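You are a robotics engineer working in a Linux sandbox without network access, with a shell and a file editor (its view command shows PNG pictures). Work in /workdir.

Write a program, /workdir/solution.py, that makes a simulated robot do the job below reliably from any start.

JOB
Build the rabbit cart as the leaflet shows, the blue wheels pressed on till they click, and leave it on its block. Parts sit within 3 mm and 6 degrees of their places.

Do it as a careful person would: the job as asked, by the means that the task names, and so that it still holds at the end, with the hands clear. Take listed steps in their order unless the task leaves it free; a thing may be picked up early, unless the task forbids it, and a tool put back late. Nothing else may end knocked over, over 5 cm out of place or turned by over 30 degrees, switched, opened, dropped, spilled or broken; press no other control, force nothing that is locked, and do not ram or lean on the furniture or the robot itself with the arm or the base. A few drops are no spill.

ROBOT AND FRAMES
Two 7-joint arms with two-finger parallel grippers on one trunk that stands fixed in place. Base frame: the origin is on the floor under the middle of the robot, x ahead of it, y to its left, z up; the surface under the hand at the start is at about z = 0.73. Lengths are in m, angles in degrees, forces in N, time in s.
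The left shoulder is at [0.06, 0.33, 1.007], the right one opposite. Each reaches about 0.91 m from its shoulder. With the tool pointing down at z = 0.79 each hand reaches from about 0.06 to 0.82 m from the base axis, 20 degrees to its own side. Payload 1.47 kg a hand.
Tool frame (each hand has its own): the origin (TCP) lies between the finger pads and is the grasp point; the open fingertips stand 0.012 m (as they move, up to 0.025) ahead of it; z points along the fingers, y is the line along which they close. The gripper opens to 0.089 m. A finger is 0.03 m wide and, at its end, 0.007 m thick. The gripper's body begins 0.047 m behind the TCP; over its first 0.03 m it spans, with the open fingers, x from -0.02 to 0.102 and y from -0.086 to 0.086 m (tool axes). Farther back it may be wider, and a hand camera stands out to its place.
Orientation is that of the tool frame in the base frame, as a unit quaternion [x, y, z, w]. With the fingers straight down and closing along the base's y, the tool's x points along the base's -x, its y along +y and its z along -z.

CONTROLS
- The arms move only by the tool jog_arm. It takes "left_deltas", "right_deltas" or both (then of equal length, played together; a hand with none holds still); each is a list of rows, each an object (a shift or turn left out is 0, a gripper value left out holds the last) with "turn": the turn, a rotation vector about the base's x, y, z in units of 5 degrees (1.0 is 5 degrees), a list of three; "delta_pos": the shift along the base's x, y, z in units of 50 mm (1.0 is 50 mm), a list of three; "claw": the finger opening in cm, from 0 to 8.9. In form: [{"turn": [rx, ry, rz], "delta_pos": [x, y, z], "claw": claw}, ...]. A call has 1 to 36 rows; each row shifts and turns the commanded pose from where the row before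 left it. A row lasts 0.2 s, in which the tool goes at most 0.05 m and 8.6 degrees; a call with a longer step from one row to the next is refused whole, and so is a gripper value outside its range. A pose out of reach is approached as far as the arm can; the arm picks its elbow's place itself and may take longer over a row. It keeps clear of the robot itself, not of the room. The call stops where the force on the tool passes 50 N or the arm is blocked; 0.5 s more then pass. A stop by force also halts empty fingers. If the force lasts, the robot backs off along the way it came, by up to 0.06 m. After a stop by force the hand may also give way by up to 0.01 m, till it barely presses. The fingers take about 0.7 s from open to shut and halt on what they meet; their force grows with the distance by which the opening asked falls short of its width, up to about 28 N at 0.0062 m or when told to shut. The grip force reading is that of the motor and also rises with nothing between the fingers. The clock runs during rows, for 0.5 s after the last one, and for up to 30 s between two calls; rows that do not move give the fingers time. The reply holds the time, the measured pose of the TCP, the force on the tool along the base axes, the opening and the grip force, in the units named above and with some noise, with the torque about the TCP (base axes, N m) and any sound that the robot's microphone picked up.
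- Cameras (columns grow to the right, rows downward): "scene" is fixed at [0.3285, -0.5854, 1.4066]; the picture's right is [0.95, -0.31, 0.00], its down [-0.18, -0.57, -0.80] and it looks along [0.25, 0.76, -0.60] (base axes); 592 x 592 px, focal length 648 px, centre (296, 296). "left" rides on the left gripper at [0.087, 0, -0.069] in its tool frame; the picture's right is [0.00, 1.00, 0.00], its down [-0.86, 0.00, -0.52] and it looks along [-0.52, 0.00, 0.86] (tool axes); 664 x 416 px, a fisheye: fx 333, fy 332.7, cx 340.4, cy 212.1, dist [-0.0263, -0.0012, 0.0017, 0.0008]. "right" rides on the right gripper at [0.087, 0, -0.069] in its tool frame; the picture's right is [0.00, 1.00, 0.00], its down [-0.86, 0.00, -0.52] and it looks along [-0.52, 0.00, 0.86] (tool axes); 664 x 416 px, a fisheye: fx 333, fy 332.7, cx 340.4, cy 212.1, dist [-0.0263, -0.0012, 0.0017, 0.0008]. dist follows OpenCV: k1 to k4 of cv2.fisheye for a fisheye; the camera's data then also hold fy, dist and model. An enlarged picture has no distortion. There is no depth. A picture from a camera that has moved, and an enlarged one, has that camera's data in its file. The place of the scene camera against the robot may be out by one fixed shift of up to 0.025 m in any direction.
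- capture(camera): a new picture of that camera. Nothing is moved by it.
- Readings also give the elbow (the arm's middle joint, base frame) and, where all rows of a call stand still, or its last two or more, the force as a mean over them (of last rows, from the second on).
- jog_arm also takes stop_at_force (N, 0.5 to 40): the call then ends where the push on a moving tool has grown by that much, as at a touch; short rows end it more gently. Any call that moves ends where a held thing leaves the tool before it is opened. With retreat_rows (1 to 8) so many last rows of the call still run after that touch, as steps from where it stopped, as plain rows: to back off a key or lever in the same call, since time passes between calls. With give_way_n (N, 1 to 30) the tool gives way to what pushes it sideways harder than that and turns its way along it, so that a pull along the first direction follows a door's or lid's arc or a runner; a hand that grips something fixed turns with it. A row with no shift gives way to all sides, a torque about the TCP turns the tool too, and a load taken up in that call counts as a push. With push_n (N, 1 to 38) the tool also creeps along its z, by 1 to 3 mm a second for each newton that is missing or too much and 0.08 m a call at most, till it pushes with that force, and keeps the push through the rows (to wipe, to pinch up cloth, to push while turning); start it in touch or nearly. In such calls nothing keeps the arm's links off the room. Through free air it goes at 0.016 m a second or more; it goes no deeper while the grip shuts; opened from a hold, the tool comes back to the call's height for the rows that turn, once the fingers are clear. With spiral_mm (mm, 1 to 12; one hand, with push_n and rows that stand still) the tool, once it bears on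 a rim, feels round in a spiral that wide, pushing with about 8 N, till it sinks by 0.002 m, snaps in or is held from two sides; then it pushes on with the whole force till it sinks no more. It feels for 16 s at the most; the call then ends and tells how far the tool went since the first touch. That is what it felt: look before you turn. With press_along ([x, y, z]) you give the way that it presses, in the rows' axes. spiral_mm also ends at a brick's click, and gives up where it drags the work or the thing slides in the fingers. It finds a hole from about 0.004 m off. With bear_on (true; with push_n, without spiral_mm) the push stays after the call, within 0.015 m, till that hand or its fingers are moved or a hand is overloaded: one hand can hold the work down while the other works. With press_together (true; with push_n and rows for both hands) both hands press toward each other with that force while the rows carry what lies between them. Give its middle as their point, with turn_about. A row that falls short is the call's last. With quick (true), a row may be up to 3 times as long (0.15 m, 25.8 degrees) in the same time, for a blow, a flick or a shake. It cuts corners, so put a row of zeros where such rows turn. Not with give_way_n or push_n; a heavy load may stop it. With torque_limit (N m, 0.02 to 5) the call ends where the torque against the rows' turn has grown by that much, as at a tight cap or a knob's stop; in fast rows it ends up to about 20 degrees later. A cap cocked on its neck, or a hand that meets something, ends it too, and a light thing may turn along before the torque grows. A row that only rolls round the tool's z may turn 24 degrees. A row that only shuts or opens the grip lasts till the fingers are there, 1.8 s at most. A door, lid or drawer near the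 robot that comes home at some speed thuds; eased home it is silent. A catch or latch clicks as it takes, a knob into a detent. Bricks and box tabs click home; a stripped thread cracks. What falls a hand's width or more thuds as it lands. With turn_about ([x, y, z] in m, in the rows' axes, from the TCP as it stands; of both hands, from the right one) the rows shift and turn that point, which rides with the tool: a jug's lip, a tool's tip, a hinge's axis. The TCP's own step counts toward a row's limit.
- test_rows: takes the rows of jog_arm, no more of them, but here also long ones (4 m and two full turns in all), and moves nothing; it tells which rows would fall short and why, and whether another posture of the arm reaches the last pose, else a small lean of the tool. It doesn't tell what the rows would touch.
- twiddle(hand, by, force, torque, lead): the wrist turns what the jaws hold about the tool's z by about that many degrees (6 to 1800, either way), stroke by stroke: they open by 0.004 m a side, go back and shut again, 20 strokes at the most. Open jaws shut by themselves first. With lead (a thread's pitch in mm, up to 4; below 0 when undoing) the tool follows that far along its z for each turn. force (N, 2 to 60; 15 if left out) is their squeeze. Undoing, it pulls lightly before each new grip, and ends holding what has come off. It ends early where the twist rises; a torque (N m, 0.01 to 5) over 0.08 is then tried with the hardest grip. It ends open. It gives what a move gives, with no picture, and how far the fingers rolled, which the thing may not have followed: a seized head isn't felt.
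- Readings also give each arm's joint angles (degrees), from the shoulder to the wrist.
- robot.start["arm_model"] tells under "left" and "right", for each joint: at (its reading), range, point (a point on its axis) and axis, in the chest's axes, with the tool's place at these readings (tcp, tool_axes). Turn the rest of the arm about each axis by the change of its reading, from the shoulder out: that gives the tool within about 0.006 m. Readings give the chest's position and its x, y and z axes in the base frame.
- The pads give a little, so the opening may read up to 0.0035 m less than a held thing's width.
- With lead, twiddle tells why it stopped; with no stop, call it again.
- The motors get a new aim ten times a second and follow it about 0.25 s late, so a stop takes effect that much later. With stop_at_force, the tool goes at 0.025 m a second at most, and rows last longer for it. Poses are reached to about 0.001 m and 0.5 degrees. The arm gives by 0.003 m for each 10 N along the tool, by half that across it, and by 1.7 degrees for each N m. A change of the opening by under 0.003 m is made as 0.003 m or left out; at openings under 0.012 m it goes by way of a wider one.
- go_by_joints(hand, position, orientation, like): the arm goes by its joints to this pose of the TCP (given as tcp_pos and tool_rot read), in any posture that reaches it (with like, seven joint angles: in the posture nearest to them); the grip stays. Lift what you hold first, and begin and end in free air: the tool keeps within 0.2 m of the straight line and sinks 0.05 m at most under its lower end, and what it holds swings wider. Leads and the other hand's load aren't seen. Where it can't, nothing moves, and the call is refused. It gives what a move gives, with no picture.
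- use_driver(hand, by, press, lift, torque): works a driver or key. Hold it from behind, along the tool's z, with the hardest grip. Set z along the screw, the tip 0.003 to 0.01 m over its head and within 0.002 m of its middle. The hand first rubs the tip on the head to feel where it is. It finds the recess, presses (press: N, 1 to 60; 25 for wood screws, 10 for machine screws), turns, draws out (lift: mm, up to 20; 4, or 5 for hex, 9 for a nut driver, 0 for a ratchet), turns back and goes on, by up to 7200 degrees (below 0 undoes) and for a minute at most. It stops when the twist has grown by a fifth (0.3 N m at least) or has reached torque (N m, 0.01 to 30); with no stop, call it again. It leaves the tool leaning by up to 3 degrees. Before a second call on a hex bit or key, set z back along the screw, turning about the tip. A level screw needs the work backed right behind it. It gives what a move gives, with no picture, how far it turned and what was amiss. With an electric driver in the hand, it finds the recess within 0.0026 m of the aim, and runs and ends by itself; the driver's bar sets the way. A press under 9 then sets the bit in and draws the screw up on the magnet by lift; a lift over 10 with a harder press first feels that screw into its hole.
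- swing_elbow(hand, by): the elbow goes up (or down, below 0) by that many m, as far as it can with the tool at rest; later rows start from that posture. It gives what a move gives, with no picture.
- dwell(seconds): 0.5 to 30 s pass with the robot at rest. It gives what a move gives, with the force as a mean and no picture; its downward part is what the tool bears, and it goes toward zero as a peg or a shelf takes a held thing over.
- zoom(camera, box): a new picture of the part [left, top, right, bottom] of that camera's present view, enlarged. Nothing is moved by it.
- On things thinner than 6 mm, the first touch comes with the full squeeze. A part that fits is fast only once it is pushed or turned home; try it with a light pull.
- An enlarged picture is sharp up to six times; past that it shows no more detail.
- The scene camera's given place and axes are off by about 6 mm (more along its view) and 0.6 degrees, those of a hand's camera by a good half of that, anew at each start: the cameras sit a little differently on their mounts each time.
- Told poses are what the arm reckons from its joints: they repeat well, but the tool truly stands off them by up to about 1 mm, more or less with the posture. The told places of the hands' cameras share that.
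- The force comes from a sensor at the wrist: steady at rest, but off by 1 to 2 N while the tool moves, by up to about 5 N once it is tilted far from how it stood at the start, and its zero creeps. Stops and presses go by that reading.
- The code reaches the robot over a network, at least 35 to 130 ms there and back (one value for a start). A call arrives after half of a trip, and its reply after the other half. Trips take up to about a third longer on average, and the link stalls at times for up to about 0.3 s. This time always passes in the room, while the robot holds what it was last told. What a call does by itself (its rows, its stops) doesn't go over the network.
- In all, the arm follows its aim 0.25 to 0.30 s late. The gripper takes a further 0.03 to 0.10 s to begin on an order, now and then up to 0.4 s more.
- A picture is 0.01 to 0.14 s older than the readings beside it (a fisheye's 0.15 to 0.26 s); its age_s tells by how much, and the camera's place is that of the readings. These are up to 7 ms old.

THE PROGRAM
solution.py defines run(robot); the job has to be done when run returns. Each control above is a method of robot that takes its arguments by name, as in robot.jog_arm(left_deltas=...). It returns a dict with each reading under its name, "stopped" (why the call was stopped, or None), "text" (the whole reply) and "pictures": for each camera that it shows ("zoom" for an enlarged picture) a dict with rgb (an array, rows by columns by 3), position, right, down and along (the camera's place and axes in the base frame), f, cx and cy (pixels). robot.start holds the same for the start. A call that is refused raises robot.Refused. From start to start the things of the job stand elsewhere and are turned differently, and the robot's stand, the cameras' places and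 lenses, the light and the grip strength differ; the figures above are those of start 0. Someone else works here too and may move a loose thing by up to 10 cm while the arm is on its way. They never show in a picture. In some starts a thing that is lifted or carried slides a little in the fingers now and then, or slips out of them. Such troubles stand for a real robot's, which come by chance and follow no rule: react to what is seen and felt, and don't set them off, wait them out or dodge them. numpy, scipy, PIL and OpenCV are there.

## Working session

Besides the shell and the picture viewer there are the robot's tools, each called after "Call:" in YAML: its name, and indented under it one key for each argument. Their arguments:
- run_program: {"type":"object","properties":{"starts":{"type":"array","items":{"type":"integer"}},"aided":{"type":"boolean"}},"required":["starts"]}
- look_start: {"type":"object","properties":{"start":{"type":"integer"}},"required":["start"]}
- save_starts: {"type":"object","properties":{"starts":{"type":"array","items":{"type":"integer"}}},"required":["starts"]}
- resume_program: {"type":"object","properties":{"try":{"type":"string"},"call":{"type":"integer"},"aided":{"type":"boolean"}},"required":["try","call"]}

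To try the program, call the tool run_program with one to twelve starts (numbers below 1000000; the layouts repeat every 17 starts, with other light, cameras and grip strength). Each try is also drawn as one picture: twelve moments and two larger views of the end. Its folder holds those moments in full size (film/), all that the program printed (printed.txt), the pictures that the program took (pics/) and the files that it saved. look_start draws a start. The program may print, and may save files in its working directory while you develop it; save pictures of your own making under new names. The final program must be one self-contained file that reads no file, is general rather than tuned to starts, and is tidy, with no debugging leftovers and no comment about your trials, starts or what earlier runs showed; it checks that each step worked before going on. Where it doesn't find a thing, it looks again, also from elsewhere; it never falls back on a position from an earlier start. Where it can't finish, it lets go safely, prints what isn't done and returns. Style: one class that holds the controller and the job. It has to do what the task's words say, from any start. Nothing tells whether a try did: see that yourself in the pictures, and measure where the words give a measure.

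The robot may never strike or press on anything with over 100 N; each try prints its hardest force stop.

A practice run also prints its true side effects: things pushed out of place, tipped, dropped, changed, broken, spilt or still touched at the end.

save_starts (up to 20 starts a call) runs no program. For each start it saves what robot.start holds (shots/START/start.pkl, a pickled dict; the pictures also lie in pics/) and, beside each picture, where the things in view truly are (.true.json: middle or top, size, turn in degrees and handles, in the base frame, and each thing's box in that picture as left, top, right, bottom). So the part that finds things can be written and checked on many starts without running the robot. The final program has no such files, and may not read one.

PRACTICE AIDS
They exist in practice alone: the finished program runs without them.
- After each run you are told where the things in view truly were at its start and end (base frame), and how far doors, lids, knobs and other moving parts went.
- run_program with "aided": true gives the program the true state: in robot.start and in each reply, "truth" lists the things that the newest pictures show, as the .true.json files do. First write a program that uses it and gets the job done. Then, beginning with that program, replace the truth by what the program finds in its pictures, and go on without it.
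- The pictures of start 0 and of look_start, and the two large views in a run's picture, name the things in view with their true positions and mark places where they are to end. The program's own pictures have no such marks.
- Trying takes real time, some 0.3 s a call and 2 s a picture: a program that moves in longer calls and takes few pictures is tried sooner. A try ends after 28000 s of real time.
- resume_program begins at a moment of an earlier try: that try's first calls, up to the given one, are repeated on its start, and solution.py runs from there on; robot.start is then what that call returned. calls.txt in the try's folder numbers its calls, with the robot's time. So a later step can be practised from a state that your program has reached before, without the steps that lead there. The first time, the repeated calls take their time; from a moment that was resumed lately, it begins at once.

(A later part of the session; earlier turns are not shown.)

```bash
cd /workdir && cat src/3_plans.py
```

```text
# ---------------------------------------------------------------- grips, places and paths

ROUND = ("axle", "wheel", "carrot")
WAY_IN = {"body": -Z, "axle": Z, "wheel": Z, "rabbit": -Z, "carrot": -Z}
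TIP = {"body": 20 * MM * Z, "axle": 94 * MM * Z, "wheel": 6 * MM * Z, "rabbit": 0 * Z, "carrot": 5 * MM * Z}

# Where a thing can be gripped: point (mm), closing direction, width and opening (mm), dislike.
GRIPS = {"body": [((0, 0, 64), Y, 73.5, 88, 0)],
         "axle": [((0, 0, 0), Y, 51, 64, 0)],
         "wheel": [((0, 0, 0), Y, 51, 64, 0)],
         "carrot": [((0, 0, 44), Y, 18, 32, 0)],
         "rabbit": [((0, 0, 46), Y, 5, 24, 0), ((-7.5, 0, 83), turn(Y, -9) @ X, 23, 34, 6)]}

# Where on the pads it may lie: across and behind the fingertip (mm), dislike.
PAD_POINTS = [(side * x, back, dislike) for side in (-1, 1)
              for x, back, dislike in [(2, 10, 0), (6, 7, 0.5), (9.5, 4.5, 1), (1, 4, 1.2), (12, 3, 3), (1, 2.5, 3.5)]]

# How each kind is fitted: by which hand, and with which heading and lean of it if there is a choice.
# Gaps are mm before the place: a part begins to enter at `entry`, is looked at again at each of `stages`, and may
# fall short of one by `slack`. `play` is how well its tip must be lined up along x, y and z (mm).
FITTING = {
    "body": Record(hand="left", style=(-20, 10), entry=14, stages=(24, 18, 9, 0), slack=2.5, play=(0.8, 0.6, 2)),
    "axle": Record(hand="left", style=(-90, 40), entry=86.5, stages=(104, 92, 80, 22, 3), slack=3, play=(0.7, 2, 0.7)),
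    "wheel": Record(hand="right", style=(90, 40), entry=10, stages=(28, 15, 1), slack=2.5, play=(0.6, 2, 0.6)),
    "rabbit": Record(hand="right", style=(0, 20), entry=20, stages=(36, 24, 15, 0), slack=2.5, play=(0.45, 0.2, 2)),
    "carrot": Record(hand="right", style=(60, 30), entry=24, stages=(36, 28, 2), slack=6, play=(0.8, 0.8, 2)),
}

# The leaflet's places in the body's frame, in the order of its steps.
PLACES = [Record(name=name, kind=kind, pose=frame(rotation, np.array(origin) * MM), **vars(FITTING[kind]))
          for name, kind, rotation, origin in [
              ("the body on its block", "body", np.eye(3), (0, 0, 0)),
              ("the rear axle", "axle", turn(X, 90), (45, 45, 31)),
              ("the front axle", "axle", turn(X, 90), (-45, 45, 31)),
              ("the rear blue wheel", "wheel", turn(X, -90), (45, -45, 30.4)),
              ("the front blue wheel", "wheel", turn(X, -90), (-45, -45, 30.4)),
              ("the rabbit", "rabbit", np.eye(3), (-30, 0, 50)),
              ("the first carrot", "carrot", np.eye(3), (38, 15, 46)),
              ("the second carrot", "carrot", np.eye(3), (38, -15, 46))]]
WHEEL_TRACK = 90 * MM


@lru_cache(maxsize=None)
def grasps(kind):
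    """Tool poses in a thing's frame; each comes with width, opening, dislike and a key for its direction."""
    found = []
    for point, across, width, opening, dislike in GRIPS[kind]:
        for side in (1,) if kind in ROUND else (1, -1):
            ahead = unit(Z - across[2] * across)
            axes = np.column_stack([np.cross(side * across, ahead), side * across, ahead])
            for angle in range(0, 360, 10):
                rotation = axes @ turn(Y, angle)
                for x, back, awkward in PAD_POINTS:
                    origin = (point - rotation @ (x, 0, finger_reach(width) - back)) * MM
                    found.append(Record(pose=frame(rotation, origin), width=width, opening=opening,
                                        dislike=dislike + awkward, key=(width, side, angle)))
    return found


def rolls(kind, pose):
    """The poses that a thing's symmetry makes alike, one of them with a level y axis."""
    if kind not in ROUND:
        return pose[None]
    axis = pose[:3, 2]
    level = unit(np.cross(axis, Z if abs(axis[2]) < 0.9 else X))
    base = frame(np.column_stack([np.cross(level, axis), level, axis]), pose[:3, 3])
    return np.array([base @ frame(turn(Z, angle)) for angle in range(0, 360, 10)])


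def before(pose, place, gap):
    """The pose that lies `gap` mm before another on the way into a place."""
    return shifted(pose, -gap * MM * pose[:3, :3] @ WAY_IN[place.kind])


def offset_from(part, pose):
    """A part against a pose: the gap along its way in, the miss of its tip across that, and the angle."""
    way, tip = pose[:3, :3] @ WAY_IN[part.kind], TIP[part.kind]
    miss = mapped(pose, tip) - mapped(part.pose, tip)
    angle = (angle_between(part.pose[:3, 2], pose[:3, 2]) if part.kind in ROUND
             else np.linalg.norm(turn_between(part.pose, pose)))
    return Record(gap=miss @ way / MM, miss=np.linalg.norm(miss - (miss @ way) * way) / MM, angle=angle)


def resting(kind, rotation, spot):
    model = SHAPES[kind]
    return frame(rotation, np.r_[spot[:2] - (rotation @ model.centre)[:2], -(model.corners @ rotation[2]).min()])


def holder_of(part):
    """The stand under a part that is found upright."""
    along = part.pose[:3, 2] if part.kind in ("axle", "wheel") else -part.pose[:3, 1]
    rotation = np.eye(3) if part.kind == "carrot" else turn(Z, np.degrees(np.arctan2(along[0], -along[1])))
    upright = abs(part.pose[2, 2]) < 0.15 if part.kind in ("axle", "wheel") else part.pose[2, 2] > 0.95
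    return [thing(part.kind + " holder", frame(rotation, part.pose[:3, 3] * (1, 1, 0)))] if upright else []


def skin_of(things):
    return np.vstack([mapped(item.pose, SHAPES[item.kind].skin) for item in things])


def hand_fits(pose, width, points, margin):
    """Whether the hand keeps clear of points and ground: the fingers by `margin`, the rest by 3 mm more."""
    pieces = hand_pieces(round(width))
    for group, room in ((pieces[:4], margin), (pieces[4:], margin + 3 * MM)):
        corners = mapped(pose, np.vstack([part.corners for part in group]))
        if (corners[:, 2] - ground(corners)).min() < room or touches(group, pose, points, room):
            return False
    return True


def heading_of(pose, bearing):
    """A tool's lean from straight down as a rotation vector, and its heading within half a turn of `bearing`."""
    lean = Rotation.from_matrix(swing(-Z, pose[:3, 2]))
    x = lean.inv().apply(pose[:3, 0])
    return lean.as_rotvec(), (np.degrees(np.arctan2(x[1], x[0])) - bearing + 180) % 360 - 180 + bearing


def between(start, end, bearing, step, degrees):
    """Evenly spaced tool poses after `start` up to `end`; the wrist turns the way that avoids its stop."""
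    (lean, heading), (last_lean, last_heading) = heading_of(start, bearing), heading_of(end, bearing)
    if np.linalg.norm(turn_between(start, end)) < 10:
        last_heading = heading + (last_heading - heading + 180) % 360 - 180
    sweep = abs(last_heading - heading) + np.degrees(np.linalg.norm(last_lean - lean))
    way = end[:3, 3] - start[:3, 3]
    count = int(max(np.linalg.norm(way) / step, sweep / degrees)) + 1
    return [frame(Rotation.from_rotvec(lean + share * (last_lean - lean)).as_matrix()
                  @ tool_axes(heading + share * (last_heading - heading), 0), start[:3, 3] + share * way)
            for share in np.arange(1, count + 1) / count]
```

```bash
cd /workdir && sed -n 1,400p src/4_job.py
```

```text
# ---------------------------------------------------------------- controller and job

SIDE = {"left": 1, "right": -1}
OTHER = {"left": "right", "right": "left"}
REST_JOINTS = {"left": [-15, 35, 0, 85, -40, 70, 90], "right": [15, 35, 0, 85, 40, 70, -90]}
BOARD_HEIGHT = 0.75
NARROW = 14
WIDE = 0.4
SPRING_BACK = 0.7 * MM
DROOP = 5
ATTEMPTS = 14
REPEATS = 4

# Wide views of the left hand (the right one's mirror them): heading, lean, position, centre and size of the view.
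OUTLOOKS = [(-90, 50, (-0.05, 0.33, 0.18), (0, 0.08), 0.6), (-90, 18, (-0.04, 0.23, 0.2), (0, 0.14), 0.46)]
FURTHER_OUTLOOKS = [(-90, 0, (-0.03, 0.35, 0.24), (0, 0.3), 0.55), (-20, 20, (-0.17, 0.14, 0.22), (0.02, 0.1), 0.5),
                    (-90, 25, (-0.15, 0.15, 0.22), (-0.08, 0.02), 0.45), (-90, 30, (0.08, 0.2, 0.2), (0.08, 0.04), 0.45)]


class CartBuilder:
    """Drives the two arms and builds the cart. A step that goes wrong raises RuntimeError and is tried again."""

    def __init__(self, robot):
        self.robot = robot
        self.state = dict(robot.start)
        self.to_board = {hand: frame(origin=(0, 0, -BOARD_HEIGHT)) for hand in HANDS}
        self.mount = {hand: np.eye(4) for hand in HANDS}
        self.cast = {hand: np.zeros(2) for hand in HANDS}
        self.lens = {}
        for hand in HANDS:
            picture = robot.start["pictures"][hand]
            self.lens[hand] = Record(camera=inverse(self.told(hand)) @ camera_of(picture), f=picture["f"],
                                     middle=np.array([picture["cx"], picture["cy"]]),
                                     size=np.array(picture["rgb"].shape[1::-1]))
        self.fixtures = [thing("board", np.eye(4)), thing("leaflet", np.eye(4))]
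        self.parts = []
        self.body = self.block = self.held = None
        self.clicked = set()

    # ------------------------------------------------------------ readings

    def call(self, control, **arguments):
        reply = getattr(self.robot, control)(**arguments)
        self.state.update(reply)
        self.carry()
        if self.held and (self.width(self.held.hand) < self.held.width - 4
                          or "left the tool" in (reply["stopped"] or "")):
            kind, self.held = self.held.part.kind, None
            raise RuntimeError(f"the {kind} slipped out of the fingers")
        return reply

    def carry(self):
        """Keeps the held part, and whatever is fitted into it, with the hand."""
        if self.held:
            self.held.part.pose = self.tool(self.held.hand) @ self.held.grip
            for part, seat in self.held.riders:
                part.pose = self.held.part.pose @ seat

    def told(self, hand):
        return frame(Rotation.from_quat(self.state[f"{hand}_tool_rot"]).as_matrix(), self.state[f"{hand}_tcp_pos"])

    def tool(self, hand):
        return self.to_board[hand] @ self.told(hand)

    def width(self, hand):
        return self.state[f"{hand}_width"] / MM

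    def force(self, hand):
        return self.to_board[hand][:3, :3] @ self.state[f"{hand}_force"]

    def shoulder(self, hand):
        return mapped(self.to_board[hand], np.add(self.state["chest position"], (0.06, 0.33 * SIDE[hand], 0)))

    def bearing(self, hand):
        x, y, _ = -self.shoulder(hand)
        return np.degrees(np.arctan2(y, x))

    def things(self, without=None):
        return [item for item in self.fixtures + self.parts if item is not without]

    def obstacles(self, part=None):
        """Points on all things but a part and what rides in it."""
        riders = [rider for rider, _ in self.held.riders] if self.held else []
        return skin_of([item for item in self.things(part) if not any(item is rider for rider in riders)])

    # ------------------------------------------------------------ moves

    def row(self, hand, shift, rotation=(0, 0, 0)):
        to_base = self.to_board[hand][:3, :3].T
        return {"delta_pos": (to_base @ shift / 0.05).tolist(), "turn": (to_base @ rotation / 5).tolist()}

    def rows(self, hand, waypoints, step, degrees):
        poses = [self.tool(hand)]
        for waypoint in waypoints:
            poses += between(poses[-1], waypoint, self.bearing(hand), step, degrees)
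        return [self.row(hand, b[:3, 3] - a[:3, 3], turn_between(a, b)) for a, b in zip(poses, poses[1:])]

    def move(self, hand, *waypoints, step=0.03, **options):
        """Goes through poses in straight lines; tells whether it got through without a stop."""
        rows = self.rows(hand, waypoints, step, 7) + [{}, {}]
        return not any(self.call("jog_arm", **{f"{hand}_deltas": rows[k:k + 36]}, **options)["stopped"]
                       for k in range(0, len(rows), 36))

    def feel(self, hand, goal, force=4):
        """Goes slowly, and stops at a touch."""
        return self.move(hand, goal, step=4 * MM, stop_at_force=force)

    def settle(self, hand, goal, tip=(0, 0, 0), tolerance=0.6):
        """Corrects the pose till a point of the tool is within `tolerance` mm of where the goal has it.

        The arm's aim moves in steps of about a millimetre, so smaller errors are taken up by turning.
        """
        for _ in range(8):
            tool = self.tool(hand)
            rotation = turn_between(tool, goal)
            rotation *= abs(rotation) > 0.9
            lever = tool[:3, :3] @ tip
            shift = mapped(goal, tip) - mapped(tool, tip) - np.cross(np.radians(rotation), lever)
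            miss = shift * (abs(shift) / MM > tolerance)
            if not rotation.any() and not miss.any():
                return
            if np.linalg.norm(shift) > 0.03 or np.linalg.norm(rotation) > 8:
                raise RuntimeError(f"the {hand} hand did not get where it was sent")
            if not rotation.any() and abs(miss).max() < 0.7 * MM and np.linalg.norm(lever) > 0.04:
                shift, rotation = np.zeros(3), np.degrees(np.cross(lever, miss)) / (lever @ lever)
            self.call("jog_arm", **{f"{hand}_deltas": [self.row(hand, shift, rotation), {}, {}]})

    def claw(self, hand, width):
        self.call("jog_arm", **{f"{hand}_deltas": [{"claw": width / 10}, {}]})

    def reaches(self, hand, pose):
        """Whether the arm can follow to a pose from above, and a little beyond it."""
        beyond = shifted(pose, 0.02 * unit(pose[:3, 3] - self.shoulder(hand)))
        rows = self.rows(hand, [shifted(pose, 0.07 * Z), pose, beyond], 0.2, 30)
        return "fall short" not in self.robot.test_rows(**{f"{hand}_deltas": rows})["text"]

    def travel(self, hand, goal):
        """Goes up, across and down to a pose, as low as keeps the hand and its load clear of everything."""
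        load = self.held if self.held and self.held.hand == hand else None
        points, start = self.obstacles(load and load.part), self.tool(hand)

        def clear(pose):
            if load:
                hull, carried = SHAPES[load.part.kind].hull, pose @ load.grip
                if mapped(carried, hull.corners)[:, 2].min() < 0.01 or touches([hull], carried, points, 0.016):
                    return False
            return hand_fits(pose, self.width(hand), points, 0.01)

        for level in np.arange(0, 0.24, 0.015):
            up, over = (shifted(pose, Z * max(level - pose[2, 3], 0)) for pose in (start, goal))
            if clear(up) and all(map(clear, between(up, over, self.bearing(hand), 0.015, 8)[::-1])):
                break
        lowered = over[2, 3] > goal[2, 3]
        if not (self.move(hand, up, over) and (not lowered or self.feel(hand, goal, 5))):
            raise RuntimeError(f"the {hand} hand met something on its way")
        if np.linalg.norm(self.tool(hand)[:3, 3] - goal[:3, 3]) > 3 * MM:
            self.settle(hand, goal)

    def take_posture(self, hand, pose):
        told = inverse(self.to_board[hand]) @ pose
        self.call("go_by_joints", hand=hand, position=told[:3, 3].tolist(), like=REST_JOINTS[hand],
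                  orientation=Rotation.from_matrix(told[:3, :3]).as_quat().tolist())

    def park(self, hand):
        """Takes a hand to its end of the board, from where it overlooks the mat."""
        pose = frame(tool_axes(-90 * SIDE[hand], 50), (-0.05, 0.33 * SIDE[hand], 0.18))
        if np.linalg.norm(self.tool(hand)[:3, 3] - pose[:3, 3]) > 0.02:
            try:
                self.travel(hand, pose)
            except RuntimeError:
                self.move(hand, shifted(self.tool(hand), 0.05 * Z))
            self.take_posture(hand, pose)
        if abs(self.width(hand) - NARROW) > 3:
            self.claw(hand, NARROW)

    # ------------------------------------------------------------ seeing

    def photograph(self, hand, pixel, half):
        lens, tool = self.lens[hand], self.tool(hand)
        half = np.minimum(half, lens.size / 2)
        pixel = np.clip(pixel, half, lens.size - half)
        picture = self.robot.zoom(camera=hand, box=[int(v) for v in (*(pixel - half), *(pixel + half))])
        picture = picture["pictures"]["zoom"]
        in_tool = self.mount[hand] @ inverse(self.told(hand)) @ camera_of(picture)
        view = make_view(picture, tool @ in_tool, self.cast[hand])
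        view.in_tool, self.cast[hand] = in_tool, view.cast
        view.hands = [Record(pieces=hand_pieces(round(self.width(name))), pose=self.tool(name)) for name in HANDS]
        return view

    def look(self, hand, centre, size, doubt=1.0):
        """An enlarged picture of the space round a point; the mat's grid tells where the hand truly is."""
        lens = self.lens[hand]
        local = mapped(inverse(self.tool(hand) @ lens.camera), centre)
        view = self.photograph(hand, lens.middle + lens.f * np.radians(angle_between(local, Z)) * unit(local[:2]),
                               lens.f * np.arctan(size / 2 / np.linalg.norm(local)))
        if size > WIDE:
            fit_camera(view, board_sightings, [0.016, 0.008, 0.004, 0.002], 3 * MM * doubt, 0.15 * doubt)
        view.located = fit_camera(view, grid_sightings, [3 * MM, 2 * MM, MM], doubt * MM, 0.15 * doubt)
        drift = (view.camera @ inverse(view.in_tool) - self.tool(hand))[:3, 3]
        self.to_board[hand] = shifted(self.to_board[hand], drift)
        view.hands[HANDS.index(hand)].pose = self.tool(hand)
        self.carry()
        return view

    def find_board(self, hand):
        """Sets the board's frame from the mat's outline in the hand's whole field of view."""
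        lens = self.lens[hand]
        view = self.photograph(hand, lens.middle, lens.size)
        mask = cv2.morphologyEx(np.uint8(view.likeness["mat"] > 0.5), cv2.MORPH_OPEN, np.ones((5, 5), np.uint8))
        _, labels, stats, _ = cv2.connectedComponentsWithStats(mask)
        if len(stats) < 2:
            return False
        directions = rays(view, np.argwhere(labels == 1 + stats[1:, cv2.CC_STAT_AREA].argmax())[:, ::-1])
        points = view.camera[:3, 3] - directions * (view.camera[2, 3] / directions[:, 2:])
        (x, y), (across, along), angle = cv2.minAreaRect(np.float32(points[:, :2]))
        angle = (angle + 90 * (across > along) + 90) % 180 - 90
        view.camera = inverse(frame(turn(Z, angle), (x, y, 0))) @ view.camera
        view.hands = [Record(pieces=view.hands[HANDS.index(hand)].pieces, pose=view.camera @ inverse(view.in_tool))]
        if not fit_camera(view, board_sightings, [0.03, 0.015, 0.008, 0.004, 0.002], 0.02, 1):
            return False
        self.align(hand, view.camera @ inverse(view.in_tool))
        return True

    def align(self, hand, tool):
        """Sets the board's frame, which is level, from where the tool is seen in it."""
        rotation = turn(Z, turn_between(self.told(hand), tool)[2])
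        self.to_board[hand] = frame(rotation, tool[:3, 3] - rotation @ self.told(hand)[:3, 3])

    def calibrate(self, hand):
        """Works out how the camera sits on the hand from a picture that shows the fingers before the grid."""
        self.claw(hand, 40)
        for lean, x in ((45, 0.02), (35, 0.05), (52, 0.0)):
            self.move(hand, frame(tool_axes(-90 * SIDE[hand], lean), (x, 0.15 * SIDE[hand], 0.14)))
            self.look(hand, (0, 0.06 * SIDE[hand], 0), 0.45, 2.5)
            view = self.look(hand, mapped(self.tool(hand), 0.01 * Z), 0.1, 2.5)
            view.hands = []
            fingers = finger_pieces(self.width(hand))
            starts = [Record(pieces=fingers, pose=shifted(self.tool(hand), depth * view.camera[:3, 2]))
                      for depth in (0, 0.008, 0.016)]
            pose, agreement, _ = max((fit_thing(start, [view], self.fixtures, 10 * MM, 8 * MM, 0.3)
                                      for start in starts), key=lambda fit: fit[1])
            if view.located and agreement > 0.52:
                self.align(hand, pose)
                self.mount[hand] = inverse(self.tool(hand)) @ view.camera @ inverse(view.in_tool)
                return
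        raise RuntimeError(f"the {hand} camera does not show its fingers clearly")

    def set_up(self):
        """Brings the arms into their working posture, finds the board and calibrates the cameras."""
        for hand in sorted(HANDS, key=lambda name: SIDE[name] * self.told(name)[1, 3]):
            self.take_posture(hand, self.to_board[hand] @ frame(tool_axes(-90 * SIDE[hand], 40),
                                                                (0.5, 0.3 * SIDE[hand], 1.0)))
            self.claw(hand, NARROW)
        for hand in HANDS:
            for shift in ((0.05, 0, 0.06), (0.05, -0.08 * SIDE[hand], 0.03), (-0.1, 0.12 * SIDE[hand], 0.03), None):
                if self.find_board(hand):
                    break
                if shift is None:
                    raise RuntimeError("the board is not in sight")
                self.move(hand, shifted(self.tool(hand), shift))
        for hand in HANDS:
            self.park(OTHER[hand])
            self.calibrate(hand)

    def overlook(self, hand, outlooks):
        """Wide pictures of the board from a hand, which then goes back to its end of it."""
        side, views = SIDE[hand], []
        for heading, lean, (x, y, z), (centre_x, centre_y), size in outlooks:
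            self.move(hand, frame(tool_axes(heading * side, lean), (x, y * side, z)))
            views.append(self.look(hand, (centre_x, centre_y * side, 0), size))
        self.park(hand)
        return [view for view in views if view.located]

    def refit(self, part, views, reaches=(2, 6)):
        """Updates a part's pose from pictures; tells whether they show it about where it was."""
        held = self.held and self.held.part is part
        axes = self.tool(self.held.hand)[:3, :3] if held else np.eye(3)
        shift, tilt = np.array([(1, 0.15, 1), (0.2, 1, 0.2)] if held else np.ones((2, 3)))
        fits = []
        for reach in reaches:
            fits.append(fit_thing(part, views, self.things(part), reach * MM, shift * reach * MM / 2, tilt * reach, axes))
            if fits[-1][1] > 0.75:
                break
        pose, agreement, tried = max(fits, key=lambda fit: fit[1])
        if agreement < 0.55 or tried < 30:
            return bool(held) and fits[0][2] < 30
        self.put(part, pose)
        return True

    def put(self, part, pose):
        part.pose = pose
        if self.held and self.held.part is part:
            self.held.grip = inverse(self.tool(self.held.hand)) @ pose
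            self.carry()

    def survey(self):
        """Brings the list of parts up to date; for those not found it looks again from elsewhere."""
        views = [view for hand in HANDS for view in self.overlook(hand, OUTLOOKS)]
        self.parts = [part for part in self.parts if self.refit(part, views)]
        if not self.search_parts(views):
            self.search_parts(views + [view for hand in HANDS for view in self.overlook(hand, FURTHER_OUTLOOKS)])
        if not self.of_kind("body"):
            raise RuntimeError("the body is not in sight")
        self.body = self.of_kind("body")[0]
        if self.block is None:
            self.block = holder_of(self.body)[0].pose

    def search_parts(self, views):
        """Searches the pictures for the parts that are missing from the list; tells whether it is full."""
        for kind in MARKS:
            while len(self.of_kind(kind)) < sum(place.kind == kind for place in PLACES):
                pose = search(kind, views, self.things())
                if pose is None:
                    break
                self.parts.append(thing(kind, pose))
                self.fixtures += holder_of(self.parts[-1]) if self.block is None else []
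        return len(self.parts) == len(PLACES)

    def of_kind(self, kind):
        return [part for part in self.parts if part.kind == kind]

    def watch(self, hands, part, centre, size):
        """Looks at a part and at the body from some hands."""
        views = [self.look(hand, centre, size) for hand in hands]
        if not self.refit(part, views):
            pose = search(part.kind, views, self.things(part), near=part.pose)
            if pose is None:
                raise RuntimeError(f"the {part.kind} is not where it was expected")
            self.put(part, pose)
        if part is not self.body and np.linalg.norm(middle(self.body) - centre) < 0.12:
            if not self.refit(self.body, views, (3, 10)):
                raise RuntimeError("the body is not where it was expected")

    # ------------------------------------------------------------ planning

    def seat(self, place):
        """Where the leaflet has a place, as the body stands now."""
        return self.block if place.kind == "body" else self.body.pose @ place.pose

    def target(self, place):
        """Where a part is to go: to its seat, though a blue wheel goes as far as its axle takes it."""
        pose = self.seat(place)
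        if place.kind == "wheel":
            way = pose[:3, 2]
            pose = shifted(pose, way * ((self.axle_at(place).pose[:3, 3] - pose[:3, 3]) @ way - WHEEL_TRACK))
        return pose

    def axle_at(self, place):
        hole = mapped(self.body.pose, place.pose[:3, 3] * (1, 0, 1))
        return min(self.of_kind("axle"), key=lambda axle: np.linalg.norm(middle(axle) - hole))

    def entered(self, part, place):
        offset = offset_from(part, self.target(place))
        return part.kind == place.kind and -8 < offset.gap < place.entry - 1 and offset.miss < 6 and offset.angle < 25

    def occupant(self, place):
        if place.kind == "wheel" and not self.of_kind("axle"):
            return None
        return next((part for part in self.of_kind(place.kind) if self.entered(part, place)), None)

    def plan(self, hand, part, goal, style=None):
        """The best grasp that suits a part both where it lies and at a goal, or None."""
        options, others = grasps(part.kind), skin_of(self.things(part))
        in_part = np.array([grasp.pose for grasp in options])
        ends = [rolls(part.kind, pose)[None] @ in_part[:, None] for pose in (part.pose, goal)]
        tips = np.array([[(x * MM, y * grasp.width * MM / 2, (finger_reach(grasp.width) - 2) * MM, 1)
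                          for x in (-15, 15) for y in (-1, 1)] for grasp in options])
        facing, costs = turn(Z, self.bearing(hand))[:, 0], []
        for tools in ends:
            lean = np.degrees(np.arccos(np.clip(-tools[..., 2, 2], -1, 1)))
            forward = unit(tools[..., :3, 0] + tools[..., :3, 2] * tools[..., 2:3, 0]) @ facing
            corners = np.einsum("grij,gkj->grki", tools[..., :3, :], tips)
            cost = (np.maximum(lean - 40, 0) / 12 + np.maximum(-forward - 0.3, 0) * 4 + (tools[..., 2, 0] < -0.1)
                    + np.maximum(-tools[..., :3, 2] @ facing - 0.2, 0) * 5)
            costs.append(np.where((lean < 72) & (forward > -0.9) & (corners[..., 2] > ground(corners)).all(-1),
                                  cost, np.inf))
        costs[0] += abs(ends[0][..., 2, 1]) * 8 + [[grasp.dislike] for grasp in options]
        for cost, tools, weight in zip(costs, ends, (0.005, 0.07)) if style is not None else ():
            alike = np.einsum("grij,ij->gr", tools[..., :3, :3], style)
            cost += weight * np.degrees(np.arccos(np.clip((alike - 1) / 2, -1, 1)))
        points = [np.vstack([others, skin_of([thing(part.kind, pose)])]) for pose in (part.pose, goal)]
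        checked, reached = set(), {}

        def usable(end, g, roll):
            grasp, tool = options[g], ends[end][g, roll]
            opening = grasp.width + 8 if end else grasp.opening
            if not (all(hand_fits(shifted(tool, lift * Z), opening, points[end], 0.8 * MM)
                        for lift in (0, 0.008, 0.016, 0.028, 0.04, 0.06))
                    and hand_fits(tool, grasp.width, others, 0.5 * MM)):
                return False
            if (end, grasp.key, roll) not in reached:
                reached[end, grasp.key, roll] = len(reached) < 60 and self.reaches(hand, tool)
            return reached[end, grasp.key, roll]

        while len(checked) < 4000:
            totals = costs[0].min(1) + costs[1].min(1)
            g = totals.argmin()
            if totals[g] > 30:
```

```bash
cd /workdir && sed -n 400,760p src/4_job.py
```

```text
            if totals[g] > 30:
                break
            chosen = [cost[g].argmin() for cost in costs]
            for end, roll in enumerate(chosen):
                if (end, g, roll) not in checked:
                    checked.add((end, g, roll))
                    if not usable(end, g, roll):
                        costs[end][g, roll] = np.inf
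                        break
            else:
                return Record(part=part, hand=hand, grasp=options[g], cost=totals[g], goal=goal,
                              tool=ends[0][g, chosen[0]], axes=ends[1][g, chosen[1], :3, :3])
        return None

    def free_spots(self, hand, part):
        """Points on the hand's half of the mat, those with the most room first."""
        spots = np.array([(x, y * SIDE[hand]) for x in np.arange(-0.06, 0.07, 0.02) for y in np.arange(0.1, 0.21, 0.02)])
        points = skin_of(self.things(part)[1:])[::3]
        room = np.linalg.norm(points[None, :, :2] - spots[:, None], axis=2).min(1)
        return spots[np.argsort(-room)[[0, 6, 12]]]

    def handy_turns(self, hand, part):
        """Ways to lay a part down from which it can be taken better."""
        way = part.pose[:3, :3] @ WAY_IN[part.kind]
        yaw = np.degrees(np.arctan2(-way[0] * SIDE[hand], -way[1] * SIDE[hand]))
        standard = {"axle": [turn(X, 104.5)], "wheel": [turn(X, -90)], "carrot": [turn(X, 90)]}
        return standard.get(part.kind, []) + [turn(Z, yaw) @ part.pose[:3, :3], part.pose[:3, :3]]

    # ------------------------------------------------------------ handling

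    def pick(self, plan):
        """Takes hold of a part, after another look at it from close by."""
        hand, part, grasp = plan.hand, plan.part, plan.grasp
        self.claw(hand, grasp.opening)
        planned = thing(part.kind, part.pose)
        self.travel(hand, shifted(plan.tool, 0.045 * Z))
        self.watch([hand], part, middle(part), 0.17)
        rotation = (swing(planned.pose[:3, 2], part.pose[:3, 2]) if part.kind in ROUND
                    else part.pose[:3, :3] @ planned.pose[:3, :3].T)
        moved = middle(part) - middle(planned)
        if np.linalg.norm(moved) > 8 * MM or np.trace(rotation) < 1 + 2 * np.cos(np.radians(10)):
            raise RuntimeError(f"the {part.kind} has moved")
        pivot = plan.tool[:3, 3]
        tool = shifted(plan.tool, middle(part) + rotation @ (pivot - middle(planned)) - pivot)
        self.move(hand, shifted(tool, 0.04 * Z))
        if not self.feel(hand, tool, 5) and self.tool(hand)[2, 3] > tool[2, 3] + 2 * MM:
            raise RuntimeError(f"the fingers met something above the {part.kind}")
        self.settle(hand, tool)
        self.claw(hand, 0)
        if abs(self.width(hand) - grasp.width) > 3.5:
            self.claw(hand, grasp.opening)
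            raise RuntimeError(f"the fingers did not close on the {part.kind} as planned")
        riders = [self.occupant(place) for place in PLACES[1:] if part is self.body]
        self.held = Record(hand=hand, part=part, grip=inverse(self.tool(hand)) @ part.pose, width=self.width(hand),
                           axes=plan.axes, riders=[(rider, inverse(part.pose) @ rider.pose) for rider in riders if rider])

    def tool_for(self, pose):
        """The tool pose that brings the held part to a pose; a round part keeps its planned roll."""
        rotation = self.held.axes @ self.held.grip[:3, :3]
        rotation = swing(rotation[:, 2], pose[:3, 2]) @ rotation if self.held.part.kind in ROUND else pose[:3, :3]
        return frame(rotation, pose[:3, 3]) @ inverse(self.held.grip)

    def lift(self):
        hand, part = self.held.hand, self.held.part
        if not self.move(hand, shifted(self.tool(hand), 0.035 * Z), step=0.01):
            raise RuntimeError(f"the {part.kind} is caught")

    def let_go(self):
        hand, width, self.held = self.held.hand, self.held.width, None
        self.claw(hand, min(width + 9, 89))
        self.move(hand, shifted(self.tool(hand), 0.05 * Z), step=0.012)

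    def set_down(self, pose):
        hand, part = self.held.hand, self.held.part
        self.travel(hand, shifted(self.tool_for(pose), 0.015 * Z))
        self.watch([hand], part, middle(part), 0.16)
        self.move(hand, shifted(self.tool_for(pose), 0.01 * Z))
        self.feel(hand, self.tool_for(pose), 3)
        self.let_go()

    def put_aside(self):
        """Lays the held part on a free piece of the mat, unless it has entered its place."""
        hand, part = self.held.hand, self.held.part
        if not any(self.entered(part, place) for place in PLACES if place.kind == part.kind):
            points = skin_of(self.things(part))
            self.held.axes = self.tool(hand)[:3, :3]
            poses = [resting(part.kind, rotation, spot) for rotation in self.handy_turns(hand, part)[::-1]
                     for spot in self.free_spots(hand, part)]
            for pose in poses:
                if hand_fits(self.tool_for(pose), self.held.width + 9, points, MM):
                    return self.set_down(pose)
        return self.let_go()

    def line_up(self, place, hands, gap, bias):
        """Moves and looks in turns till the held part stands in line, `gap` mm before its place."""
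        hand, part = self.held.hand, self.held.part
        for turns in range(5):
            pose = shifted(before(self.target(place), place, gap), bias)
            miss = (mapped(pose, TIP[part.kind]) - mapped(part.pose, TIP[part.kind])) / MM
            if (abs(miss) < np.add(place.play, 0.1 * turns)).all() and offset_from(part, pose).angle < 1.8:
                return
            goal = self.tool_for(pose)
            if not self.feel(hand, goal):
                return
            self.settle(hand, goal, mapped(self.held.grip, TIP[part.kind]), place.play)
            self.watch_entry(place, hands)

    def watch_entry(self, place, hands):
        part = self.held.part
        if part.kind == "wheel":
            self.watch_axle(place)
        self.watch(hands, part, (2 * middle(part) + mapped(self.target(place), SHAPES[part.kind].centre)) / 3, 0.2)

    def watch_axle(self, place):
        axle = self.axle_at(place)
        self.watch(["left"], axle, mapped(axle.pose, 0.015 * Z), 0.2)

    def insert(self, place, hands):
        """Guides the held part into its place stage by stage, and backs off where it does not go in."""
        hand, part = self.held.hand, self.held.part
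        if self.entered(part, place):
            self.watch_entry(place, hands)
            gap = offset_from(part, self.target(place)).gap
            stages = place.stages[sum(stage > gap for stage in place.stages[1:-1]):]
        else:
            self.lift()
            self.travel(hand, shifted(self.tool_for(before(self.target(place), place, place.stages[0])), 0.014 * Z))
            self.watch_entry(place, hands)
            stages = place.stages[1:]
        stage = misses = 0
        while stage + 1 < len(stages):
            pose = self.target(place)
            way = pose[:3, :3] @ WAY_IN[part.kind]
            last = self.tool_for(before(pose, place, stages[-1] + place.slack))
            if not hand_fits(last, self.held.width, self.obstacles(part), -0.5 * MM):
                raise RuntimeError(f"the {part.kind} has slid too far in the fingers")
            sideways = ((0, 0), (0, 1), (0, -1), (1, 0), (-1, 0), (0, 2), (0, -2))[misses]
            self.line_up(place, hands, stages[stage], pose[:3, :2] @ sideways * 1.5 * place.play * MM)
            gap = offset_from(part, self.target(place)).gap
            self.feel(hand, shifted(self.tool(hand), (gap - stages[stage + 1]) * MM * way), 3)
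            self.watch_entry(place, hands)
            if offset_from(part, self.target(place)).gap < stages[stage + 1] + place.slack:
                stage += 1
                continue
            misses += 1
            gap = offset_from(part, pose).gap
            self.move(hand, shifted(self.tool(hand), min(gap - stages[stage], -3) * MM * way), step=4 * MM)
            if misses == 7:
                raise RuntimeError(f"the {part.kind} does not go in")
            self.watch_entry(place, hands)
        self.let_go()

    # ------------------------------------------------------------ pressing a wheel on

    def touch_cap(self, hand, place, wheel):
        """Sets the shut fingertips against a wheel's cap; gives the point of them that touches.

        An axle is pushed on till its wheel has the right distance from the body.
        """
        way, lean = self.body.pose[:3, 1] * -SIDE[hand], 45
        nose = np.array([15.2, 0, finger_reach(0) + 0.2]) * MM
        self.claw(hand, 0)

        def pose(gap, pitch):
            axes = self.body.pose[:3, :3] @ turn(Y, -pitch) @ tool_axes(-90 * SIDE[hand], lean)
            hub = self.seat(place)[:3, 3]
            return frame(axes, hub + ((wheel.pose[:3, 3] - hub) @ way - 6 * MM - gap) * way - axes @ nose)

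        pitch = next((pitch for pitch in (0, 10, 20, 30) if self.reaches(hand, pose(0, pitch))), 30)
        self.travel(hand, pose(0.02, pitch))
        self.watch([hand], wheel, wheel.pose[:3, 3] + 0.02 * way, 0.2)
        if wheel.kind == "wheel" and not self.on_axle(wheel, place):
            raise RuntimeError("the wheel has come off its axle")
        spare = (self.body.pose[:3, 3] - wheel.pose[:3, 3]) @ way - WHEEL_TRACK / 2
        self.move(hand, pose(5 * MM, pitch), step=0.01)
        self.settle(hand, pose(5 * MM, pitch), nose)
        self.feel(hand, pose(-spare * (wheel.kind == "axle"), pitch), 3)
        return nose

    def on_axle(self, wheel, place):
        offset = offset_from(wheel, self.target(place))
        return offset.gap < 7.5 and offset.miss < 3 and offset.angle < 25

    def press(self, nose, shifts):
        """Squeezes an axle and its blue wheel between both hands' fingertips; tells whether it clicked.

        The arms bend under the load, so each step also steers the fingertips, which are to end `shifts` away.
        The push stops growing when a hand is pushed aside or anything but the other hand bears it.
        """
        way = {hand: self.body.pose[:3, 1] * -SIDE[hand] for hand in HANDS}
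        goal = {hand: mapped(self.tool(hand), nose) + shifts[hand] + SPRING_BACK * self.to_board[hand][:3, 0]
                for hand in HANDS}
        zero = {hand: self.force(hand) for hand in HANDS}

        def error(hand):
            return goal[hand] - mapped(self.tool(hand), nose)

        def load(hand):
            return zero[hand] - self.force(hand)

        def step(push):
            rows = {}
            for hand in HANDS:
                advance = (np.clip(0.6 * (push - load(hand) @ way[hand]), -4, 2.5) * MM
                           + 0.35 * (error(OTHER[hand]) - error(hand)) @ way[hand])
                rows[f"{hand}_deltas"] = [self.row(hand, 0.7 * error(hand) + advance * way[hand]), {}, {}]
            return self.call("jog_arm", **rows)

        def amiss():
            return (np.linalg.norm(sum(map(load, HANDS))) > 5
                    or max(np.linalg.norm(np.cross(load(hand), way[hand])) for hand in HANDS) > 4.5
                    or sum(error(hand) @ way[hand] for hand in HANDS) < -6 * MM)

        for push in range(2, 34, 2):
            reply = step(push)
            clicked = "snap" in reply.get("heard", "")
            if clicked or reply["stopped"] or amiss():
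                break
        for push in [*range(int(min(load(hand) @ way[hand] for hand in HANDS)) - 2, 3, -3), 3, 3, 3, 2]:
            step(push)
        self.call("jog_arm", **{f"{hand}_deltas": [self.row(hand, -4 * MM * way[hand])] * 4 + [{}] for hand in HANDS})
        return clicked

    # ------------------------------------------------------------ the job

    def choose(self, place):
        """A plan that brings a part into its place; a part that lies awkwardly is first laid down better."""
        taken = [self.occupant(other) for other in PLACES[:PLACES.index(place)] if other.kind == place.kind]
        for _ in range(3):
            loose = [part for part in self.of_kind(place.kind) if not any(part is other for other in taken)]
            loose = [part for part in loose if self.entered(part, place)] or loose
            if not loose:
                raise RuntimeError(f"no {place.kind} is in sight")
            goal = before(self.seat(place), place, place.stages[-1])
            style = self.block[:3, :3] @ tool_axes(*place.style)
            plans = [self.plan(place.hand, part, goal, style) for part in loose
                     if middle(part)[1] * SIDE[place.hand] > -0.06]
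            if any(plans):
                return min(filter(None, plans), key=lambda plan: plan.cost)
            if not any(self.lay_better(part, place.hand) for part in loose):
                break
        raise RuntimeError(f"the {place.kind} lies where it cannot be gripped")

    def lay_better(self, part, taker):
        """Moves a part to where, and turns it to how, the taking hand can grip it; tells whether it could."""
        for hand in sorted(HANDS, key=lambda name: -middle(part)[1] * SIDE[name]):
            for rotation in self.handy_turns(taker, part):
                plan = self.plan(hand, part, resting(part.kind, rotation, self.free_spots(taker, part)[0]))
                if plan:
                    self.park(OTHER[hand])
                    self.pick(plan)
                    self.lift()
                    self.set_down(plan.goal)
                    self.watch([hand], part, middle(part), 0.2)
                    self.park(hand)
                    return True
        return False

    def fit_part(self, place):
        """Puts a part in; for those that go in from above, the other hand's camera helps."""
        other, hands = OTHER[place.hand], [place.hand] if place.kind == "axle" else HANDS
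        if other in hands:
            self.travel(other, frame(tool_axes(-90 * SIDE[other], 60),
                                     self.block[:3, 3] + (-0.03, 0.16 * SIDE[other], 0.11)))
        else:
            self.park(other)
        plan = self.choose(place)
        self.pick(plan)
        self.insert(place, hands)
        self.watch(hands, plan.part, middle(plan.part), 0.2)

    def mount_wheel(self, place):
        """Backs the axle with the left hand, slides a blue wheel on with the right, and presses it home."""
        axle, wheel, plan = self.axle_at(place), self.occupant(place), None
        if wheel is None or not self.on_axle(wheel, place):
            plan = self.choose(place)
            wheel = plan.part
        self.touch_cap("left", place, axle)
        self.watch_axle(place)
        if plan:
            self.pick(plan)
            self.insert(place, ["right"])
            wheel.pose = turned(wheel.pose, turn(self.body.pose[:3, 0], DROOP), wheel.pose[:3, 3])
        nose = self.touch_cap("right", place, wheel)
        along, across = self.body.pose[:3, :2].T
        shifts, ends = {}, {}
        for hand, part in (("left", axle), ("right", wheel)):
            seat = frame(turn(X, 90 * SIDE[hand]), place.pose[:3, 3] * (1, -SIDE[hand], 1))
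            ends[hand] = self.block @ seat
            shifts[hand] = ((ends[hand] - self.body.pose @ seat)[:3, 3] @ along * along
                            + (ends[hand] - part.pose)[:3, 3] @ across * across)
        if self.press(nose, shifts):
            self.clicked.add(place.name)
        for hand, part in (("left", axle), ("right", wheel)):
            part.pose = ends[hand]
            self.watch([hand], part, part.pose[:3, 3] - 0.02 * SIDE[hand] * across, 0.2)

    def done(self, place):
        part = self.body and self.occupant(place)
        if part is None:
            return False
        offset = offset_from(part, self.target(place))
        if place.kind == "axle":
            return offset.gap < 7
        if place.kind == "wheel":
            return offset.gap < (1.6 if place.name in self.clicked else 0.3)
        return np.hypot(offset.gap, offset.miss) < 2.7 and offset.angle < 5.5

    def undone(self):
        return [place for place in PLACES if not self.done(place)]

    def make_safe(self):
        """Empties the hands and takes them clear of the cart."""
        with suppress(RuntimeError, self.robot.Refused):
            if self.held:
                self.put_aside()
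        with suppress(RuntimeError, self.robot.Refused):
            if self.held:
                self.let_go()
        for hand in HANDS:
            with suppress(RuntimeError, self.robot.Refused):
                self.park(hand)

    def build(self):
        """Works through the leaflet; after a mishap, and at the end, the whole board is looked over again."""
        self.set_up()
        troubles = Counter()
        for _ in range(ATTEMPTS):
            try:
                self.make_safe()
                self.survey()
                if not self.undone():
                    return
                for _ in PLACES:
                    for place in self.undone()[:1]:
                        (self.mount_wheel if place.kind == "wheel" else self.fit_part)(place)
                        if not self.done(place):
                            raise RuntimeError(f"{place.name} is not in place yet")
            except (RuntimeError, self.robot.Refused) as trouble:
                print(f"Mishap: {trouble}.")
                troubles[str(trouble)] += 1
                if troubles[str(trouble)] == REPEATS:
                    break
        self.make_safe()


def run(robot):
    builder = CartBuilder(robot)
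    try:
        builder.build()
    except (RuntimeError, robot.Refused) as trouble:
        print(f"Stopped: {trouble}.")
    missing = [place.name for place in builder.undone()]
    print("Not done: " + ", ".join(missing) + "." if missing else "The rabbit cart is built.")
```

```bash
cd /workdir && cat dev/wrap.py dev/ed.py dev/ev.sh dev/x1.py; ls dev runs; free -m; df -h . | tail -1
```

```text
# ================= development wrapper (not part of the final program)
import pickle, time, traceback, copy
np.set_printoptions(precision=1, suppress=True, linewidth=220)
LOG = open('log.txt', 'w'); DEPTH = [0]; B = [None]; VIEWS = []
def L(*a): print('%6.1f' % B[0].state['clock'] + ' ' * DEPTH[0], *a, file=LOG, flush=True)
def short(a):
    if isinstance(a, Record): return getattr(a, 'name', None) or getattr(a, 'kind', None) or ('plan %s %s cost %.1f' % (a.part.kind, a.grasp.key, a.cost) + ' pad %s tool %s %s -> %s' % (inverse(a.grasp.pose)[:3, 3] * 1000, a.tool[:3, 3] * 1000, hl(a.tool), hl(frame(a.axes))) if hasattr(a, 'grasp') else 'rec')
    if isinstance(a, np.ndarray) and a.shape == (4, 4): return '%s%s' % (a[:3, 3] * 1000, hl(a))
    if isinstance(a, np.ndarray): return str(a * 1000) if a.ndim == 1 else 'M'
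    if isinstance(a, list) and a and isinstance(a[0], Record): return '%dviews' % len(a)
    if isinstance(a, float): return '%.3g' % a
    if isinstance(a, dict): return 'dict'
    return str(a)
def hl(p):
    l, h = heading_of(p, 0); return '(h%.0f l%.0f,%.0f)' % (h, *np.degrees(l[:2]))
def trace(name, after=None, enter=True):
    f = getattr(CartBuilder, name)
    def g(self, *a, **k):
        if enter: L(name, *map(short, a))
        DEPTH[0] += 1; t0 = time.process_time()
        try: r = f(self, *a, **k)
        except RuntimeError as e: L('!!', name, e); raise
        finally: DEPTH[0] -= 1
        if after: L('=' + name, *after(self, r, *a), '%.1fs' % (time.process_time() - t0))
        return r
    setattr(CartBuilder, name, g)
def ps(p): return '%s %s z%s x%s' % (p.kind, p.pose[:3, 3] * 1000, np.degrees(p.pose[:3, 2]), np.degrees(p.pose[:3, 0]) if p.kind not in ROUND else '')
def err(s, h, g): return 'e', (s.tool(h) - g)[:3, 3] * 1000, turn_between(g, s.tool(h)), 'F', s.force(h), 'STOP' if s.state['stopped'] else ''
for n in 'set_up fit_part mount_wheel choose lay_better pick lift insert let_go set_down put_aside touch_cap park make_safe'.split(): trace(n)
trace('travel', lambda s, r, h, g: (h, short(g), *err(s, h, g)), False)
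trace('feel', lambda s, r, h, g, *a: (r, *err(s, h, g)), False)
trace('settle', lambda s, r, h, g, *a: err(s, h, g), False)
trace('claw', lambda s, r, h, w: (h, w, s.width(h)), False)
trace('plan', lambda s, r, h, p, *a: (p.kind, short(r)), False)
trace('find_board', lambda s, r, h: (h, r, inverse(s.to_board[h])[:3, 3] * 1000, turn_between(s.to_board[h], np.eye(4))[2].round(2)), False)
trace('calibrate', lambda s, r, h: (h, inverse(s.to_board[h])[:3, 3] * 1000, turn_between(s.to_board[h], np.eye(4))[2].round(2), 'mount', (s.mount[h] @ s.lens[h].camera - s.lens[h].camera)[:3, 3] * 1000), False)
trace('survey', lambda s, r: ['\n        ' + ps(p) for p in s.parts], False)
trace('line_up', lambda s, r, pl, *a: (a[1], {k: round(float(v), 2) for k, v in vars(offset_from(s.held.part, s.target(pl))).items()}), False)
trace('watch_entry', lambda s, r, pl, h: ({k: round(float(v), 2) for k, v in vars(offset_from(s.held.part, s.target(pl))).items()}, 'grip', s.held.grip[:3, 3] * 1000, np.degrees(s.held.grip[:3, 2]), ps(s.body)), False)
trace('press', lambda s, r, *a: (r,))
_fit = fit_thing; INS = [0]
def fit_thing(item, views, others, reach, *a):
    r = _fit(item, views, others, reach, *a)
    if not INS[0]: L('fit', getattr(item, 'kind', 'fingers'), 'agree %.2f/%d' % r[1:], 'd', (r[0] - item.pose)[:3, 3] * 1000, turn_between(item.pose, r[0]))
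    return r
_search = search
def search(kind, views, known, near=None):
    INS[0] = 1; t0 = time.process_time(); r = _search(kind, views, known, near); INS[0] = 0
    L('search', kind, 'near' if near is not None else '', None if r is None else ps(thing(kind, r)), '%.1fs' % (time.process_time() - t0)); return r
_look = CartBuilder.look
def look(self, hand, *a):
    t = self.to_board[hand]; v = _look(self, hand, *a)
    L('look#%d' % len(VIEWS), hand, 'f%d' % v.f, 'located' if v.located else 'UNLOCATED', (self.to_board[hand] - t)[:3, 3] * 1000)
    VIEWS.append(dict(jpg=cv2.imencode('.png', v.raw)[1], f=v.f, middle=v.middle, camera=v.camera, cast=v.cast, hands=[(self.width(h), self.tool(h)) for h in HANDS], things=[(t.kind, t.pose) for t in self.things()], hand=hand))
    return v
CartBuilder.look = look
_mv = make_view
def make_view(picture, *a):
    v = _mv(picture, *a); v.raw = picture['rgb']; return v
_call = CartBuilder.call; NCALL = [0]
LIMIT = [2400]; T0 = time.time()
def call(self, control, **k):
    if time.time() - T0 > LIMIT[0]: raise TimeoutError('dev limit')
    r = _call(self, control, **k)
    if r.get('heard'): L('HEARD', r['heard'])
    if r['stopped']: L('stopped:', r['stopped'][:90])
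    if 'left_deltas' in k and 'right_deltas' in k: L('both', *[x for h in HANDS for x in (self.tool(h)[:3, 3] * 1000, self.force(h))])
    return r
CartBuilder.call = call
_reaches = CartBuilder.reaches
def reaches(self, hand, pose):
    if time.time() - T0 > LIMIT[0]: raise TimeoutError('dev limit')
    f = self.robot.test_rows; got = []
    self.robot = Record(test_rows=lambda **k: (got.append(f(**k)), got[-1])[1], real=self.robot)
    try: r = _reaches(self, hand, pose)
    finally: self.robot = self.robot.real
    if not r: L('unreachable', short(pose))
    return r
CartBuilder.reaches = reaches
_init = CartBuilder.__init__
def init(self, robot): _init(self, robot); B[0] = self
CartBuilder.__init__ = init
ATTEMPTS = 6
_run = run
def run(robot):
    try: _run(robot)
    except Exception: traceback.print_exc(file=LOG); print(traceback.format_exc()[-600:])
    finally: pickle.dump(VIEWS, open('views.pkl', 'wb')); LOG.close(); print('clock', B[0].state['clock'], 'cpu %.0f' % time.process_time(), 'wall %.0f' % (time.time() - T0), 'looks', len(VIEWS))
class Ed:
    def __init__(s,p): s.p=p; s.s=open(p).read()
    def __enter__(s): return s
    def __exit__(s,t,*a):
        if t is None: open(s.p,'w').write(s.s)
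    def sub(s,a,b):
        assert s.s.count(a)==1,(s.s.count(a),a); s.s=s.s.replace(a,b)
    def span(s,start,end,new):
        assert s.s.count(start)==1,(s.s.count(start),start); i=s.s.index(start); j=s.s.index(end,i); s.s=s.s[:i]+new+s.s[j:]
G,V,P,J,W=['/workdir/'+n for n in ('src/1_geometry.py','src/2_vision.py','src/3_plans.py','src/4_job.py','dev/wrap.py')]
#!/bin/bash
# events of a run
grep -nE "search|!!|HEARD|fit_part|mount_wheel|lay_better|DROP|passed its limit" /workdir/runs/$1/log.txt | cut -c1-150 | tail -n +${2:-9}
def run(robot):
    b = CartBuilder(robot)
    for hand in ('right', 'left'):
        b.take_posture(hand, b.to_board[hand] @ frame(tool_axes(-90 * SIDE[hand], 40), (0.5, 0.3 * SIDE[hand], 1.0)))
    for p, h, l in [((.51, .3, .033), -90, 40), ((.95, .1, .033), -90, 40), ((.55, .2, .033), 175, 30)]:
        pose = frame(tool_axes(h, l), p)
        rows = b.rows('left', [shifted(pose, 0.07 * Z), pose], 0.2, 30); t = time.time()
        r = robot.test_rows(left_deltas=rows); print(len(rows), time.time() - t, r)
dev:
a1.py
a2.py
a3.py
a4.py
base.py
dims.py
e1.py
e10.py
e11.py
e12.py
e13.py
e14.py
e2.py
e3.py
e4.py
e5.py
e6.py
e7.py
e8.py
e9.py
ed.py
ev.sh
geo.py
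ik.py
ik2.py
mosaic.py
off.py
st.py
sv.py
t1.py
t2.py
t3.py
t4.py
t5.py
t6.py
t7.py
t8.py
vt.py
wh.py
wrap.py
x1.py

runs:
001_start0
003_start0
004_start0
005_start0
006_start0
007_start0
008_start0
009_start0
010_start0
011_start0
012_start0
013_start1
013_start10
013_start11
013_start12
013_start2
013_start3
013_start4
013_start5
013_start6
013_start7
013_start8
013_start9
014_start0
015_start0
016_start0
016_start10
016_start13
016_start14
016_start16
016_start2
016_start5
016_start7
017_start0
018_start0
019_start0
020_start0
021_start1
021_start2
021_start8
022_start1
022_start10
022_start12
022_start14
022_start3
022_start6
023_start11
023_start12
023_start13
023_start14
023_start15
023_start16
023_start19
023_start27
023_start4
023_start5
023_start7
023_start9
               total        used        free      shared  buff/cache   available
Mem:            3984         351        3329          13         532        3633
Swap:              0           0           0
/dev/vda        252G  4.8G   77G   6% /
```

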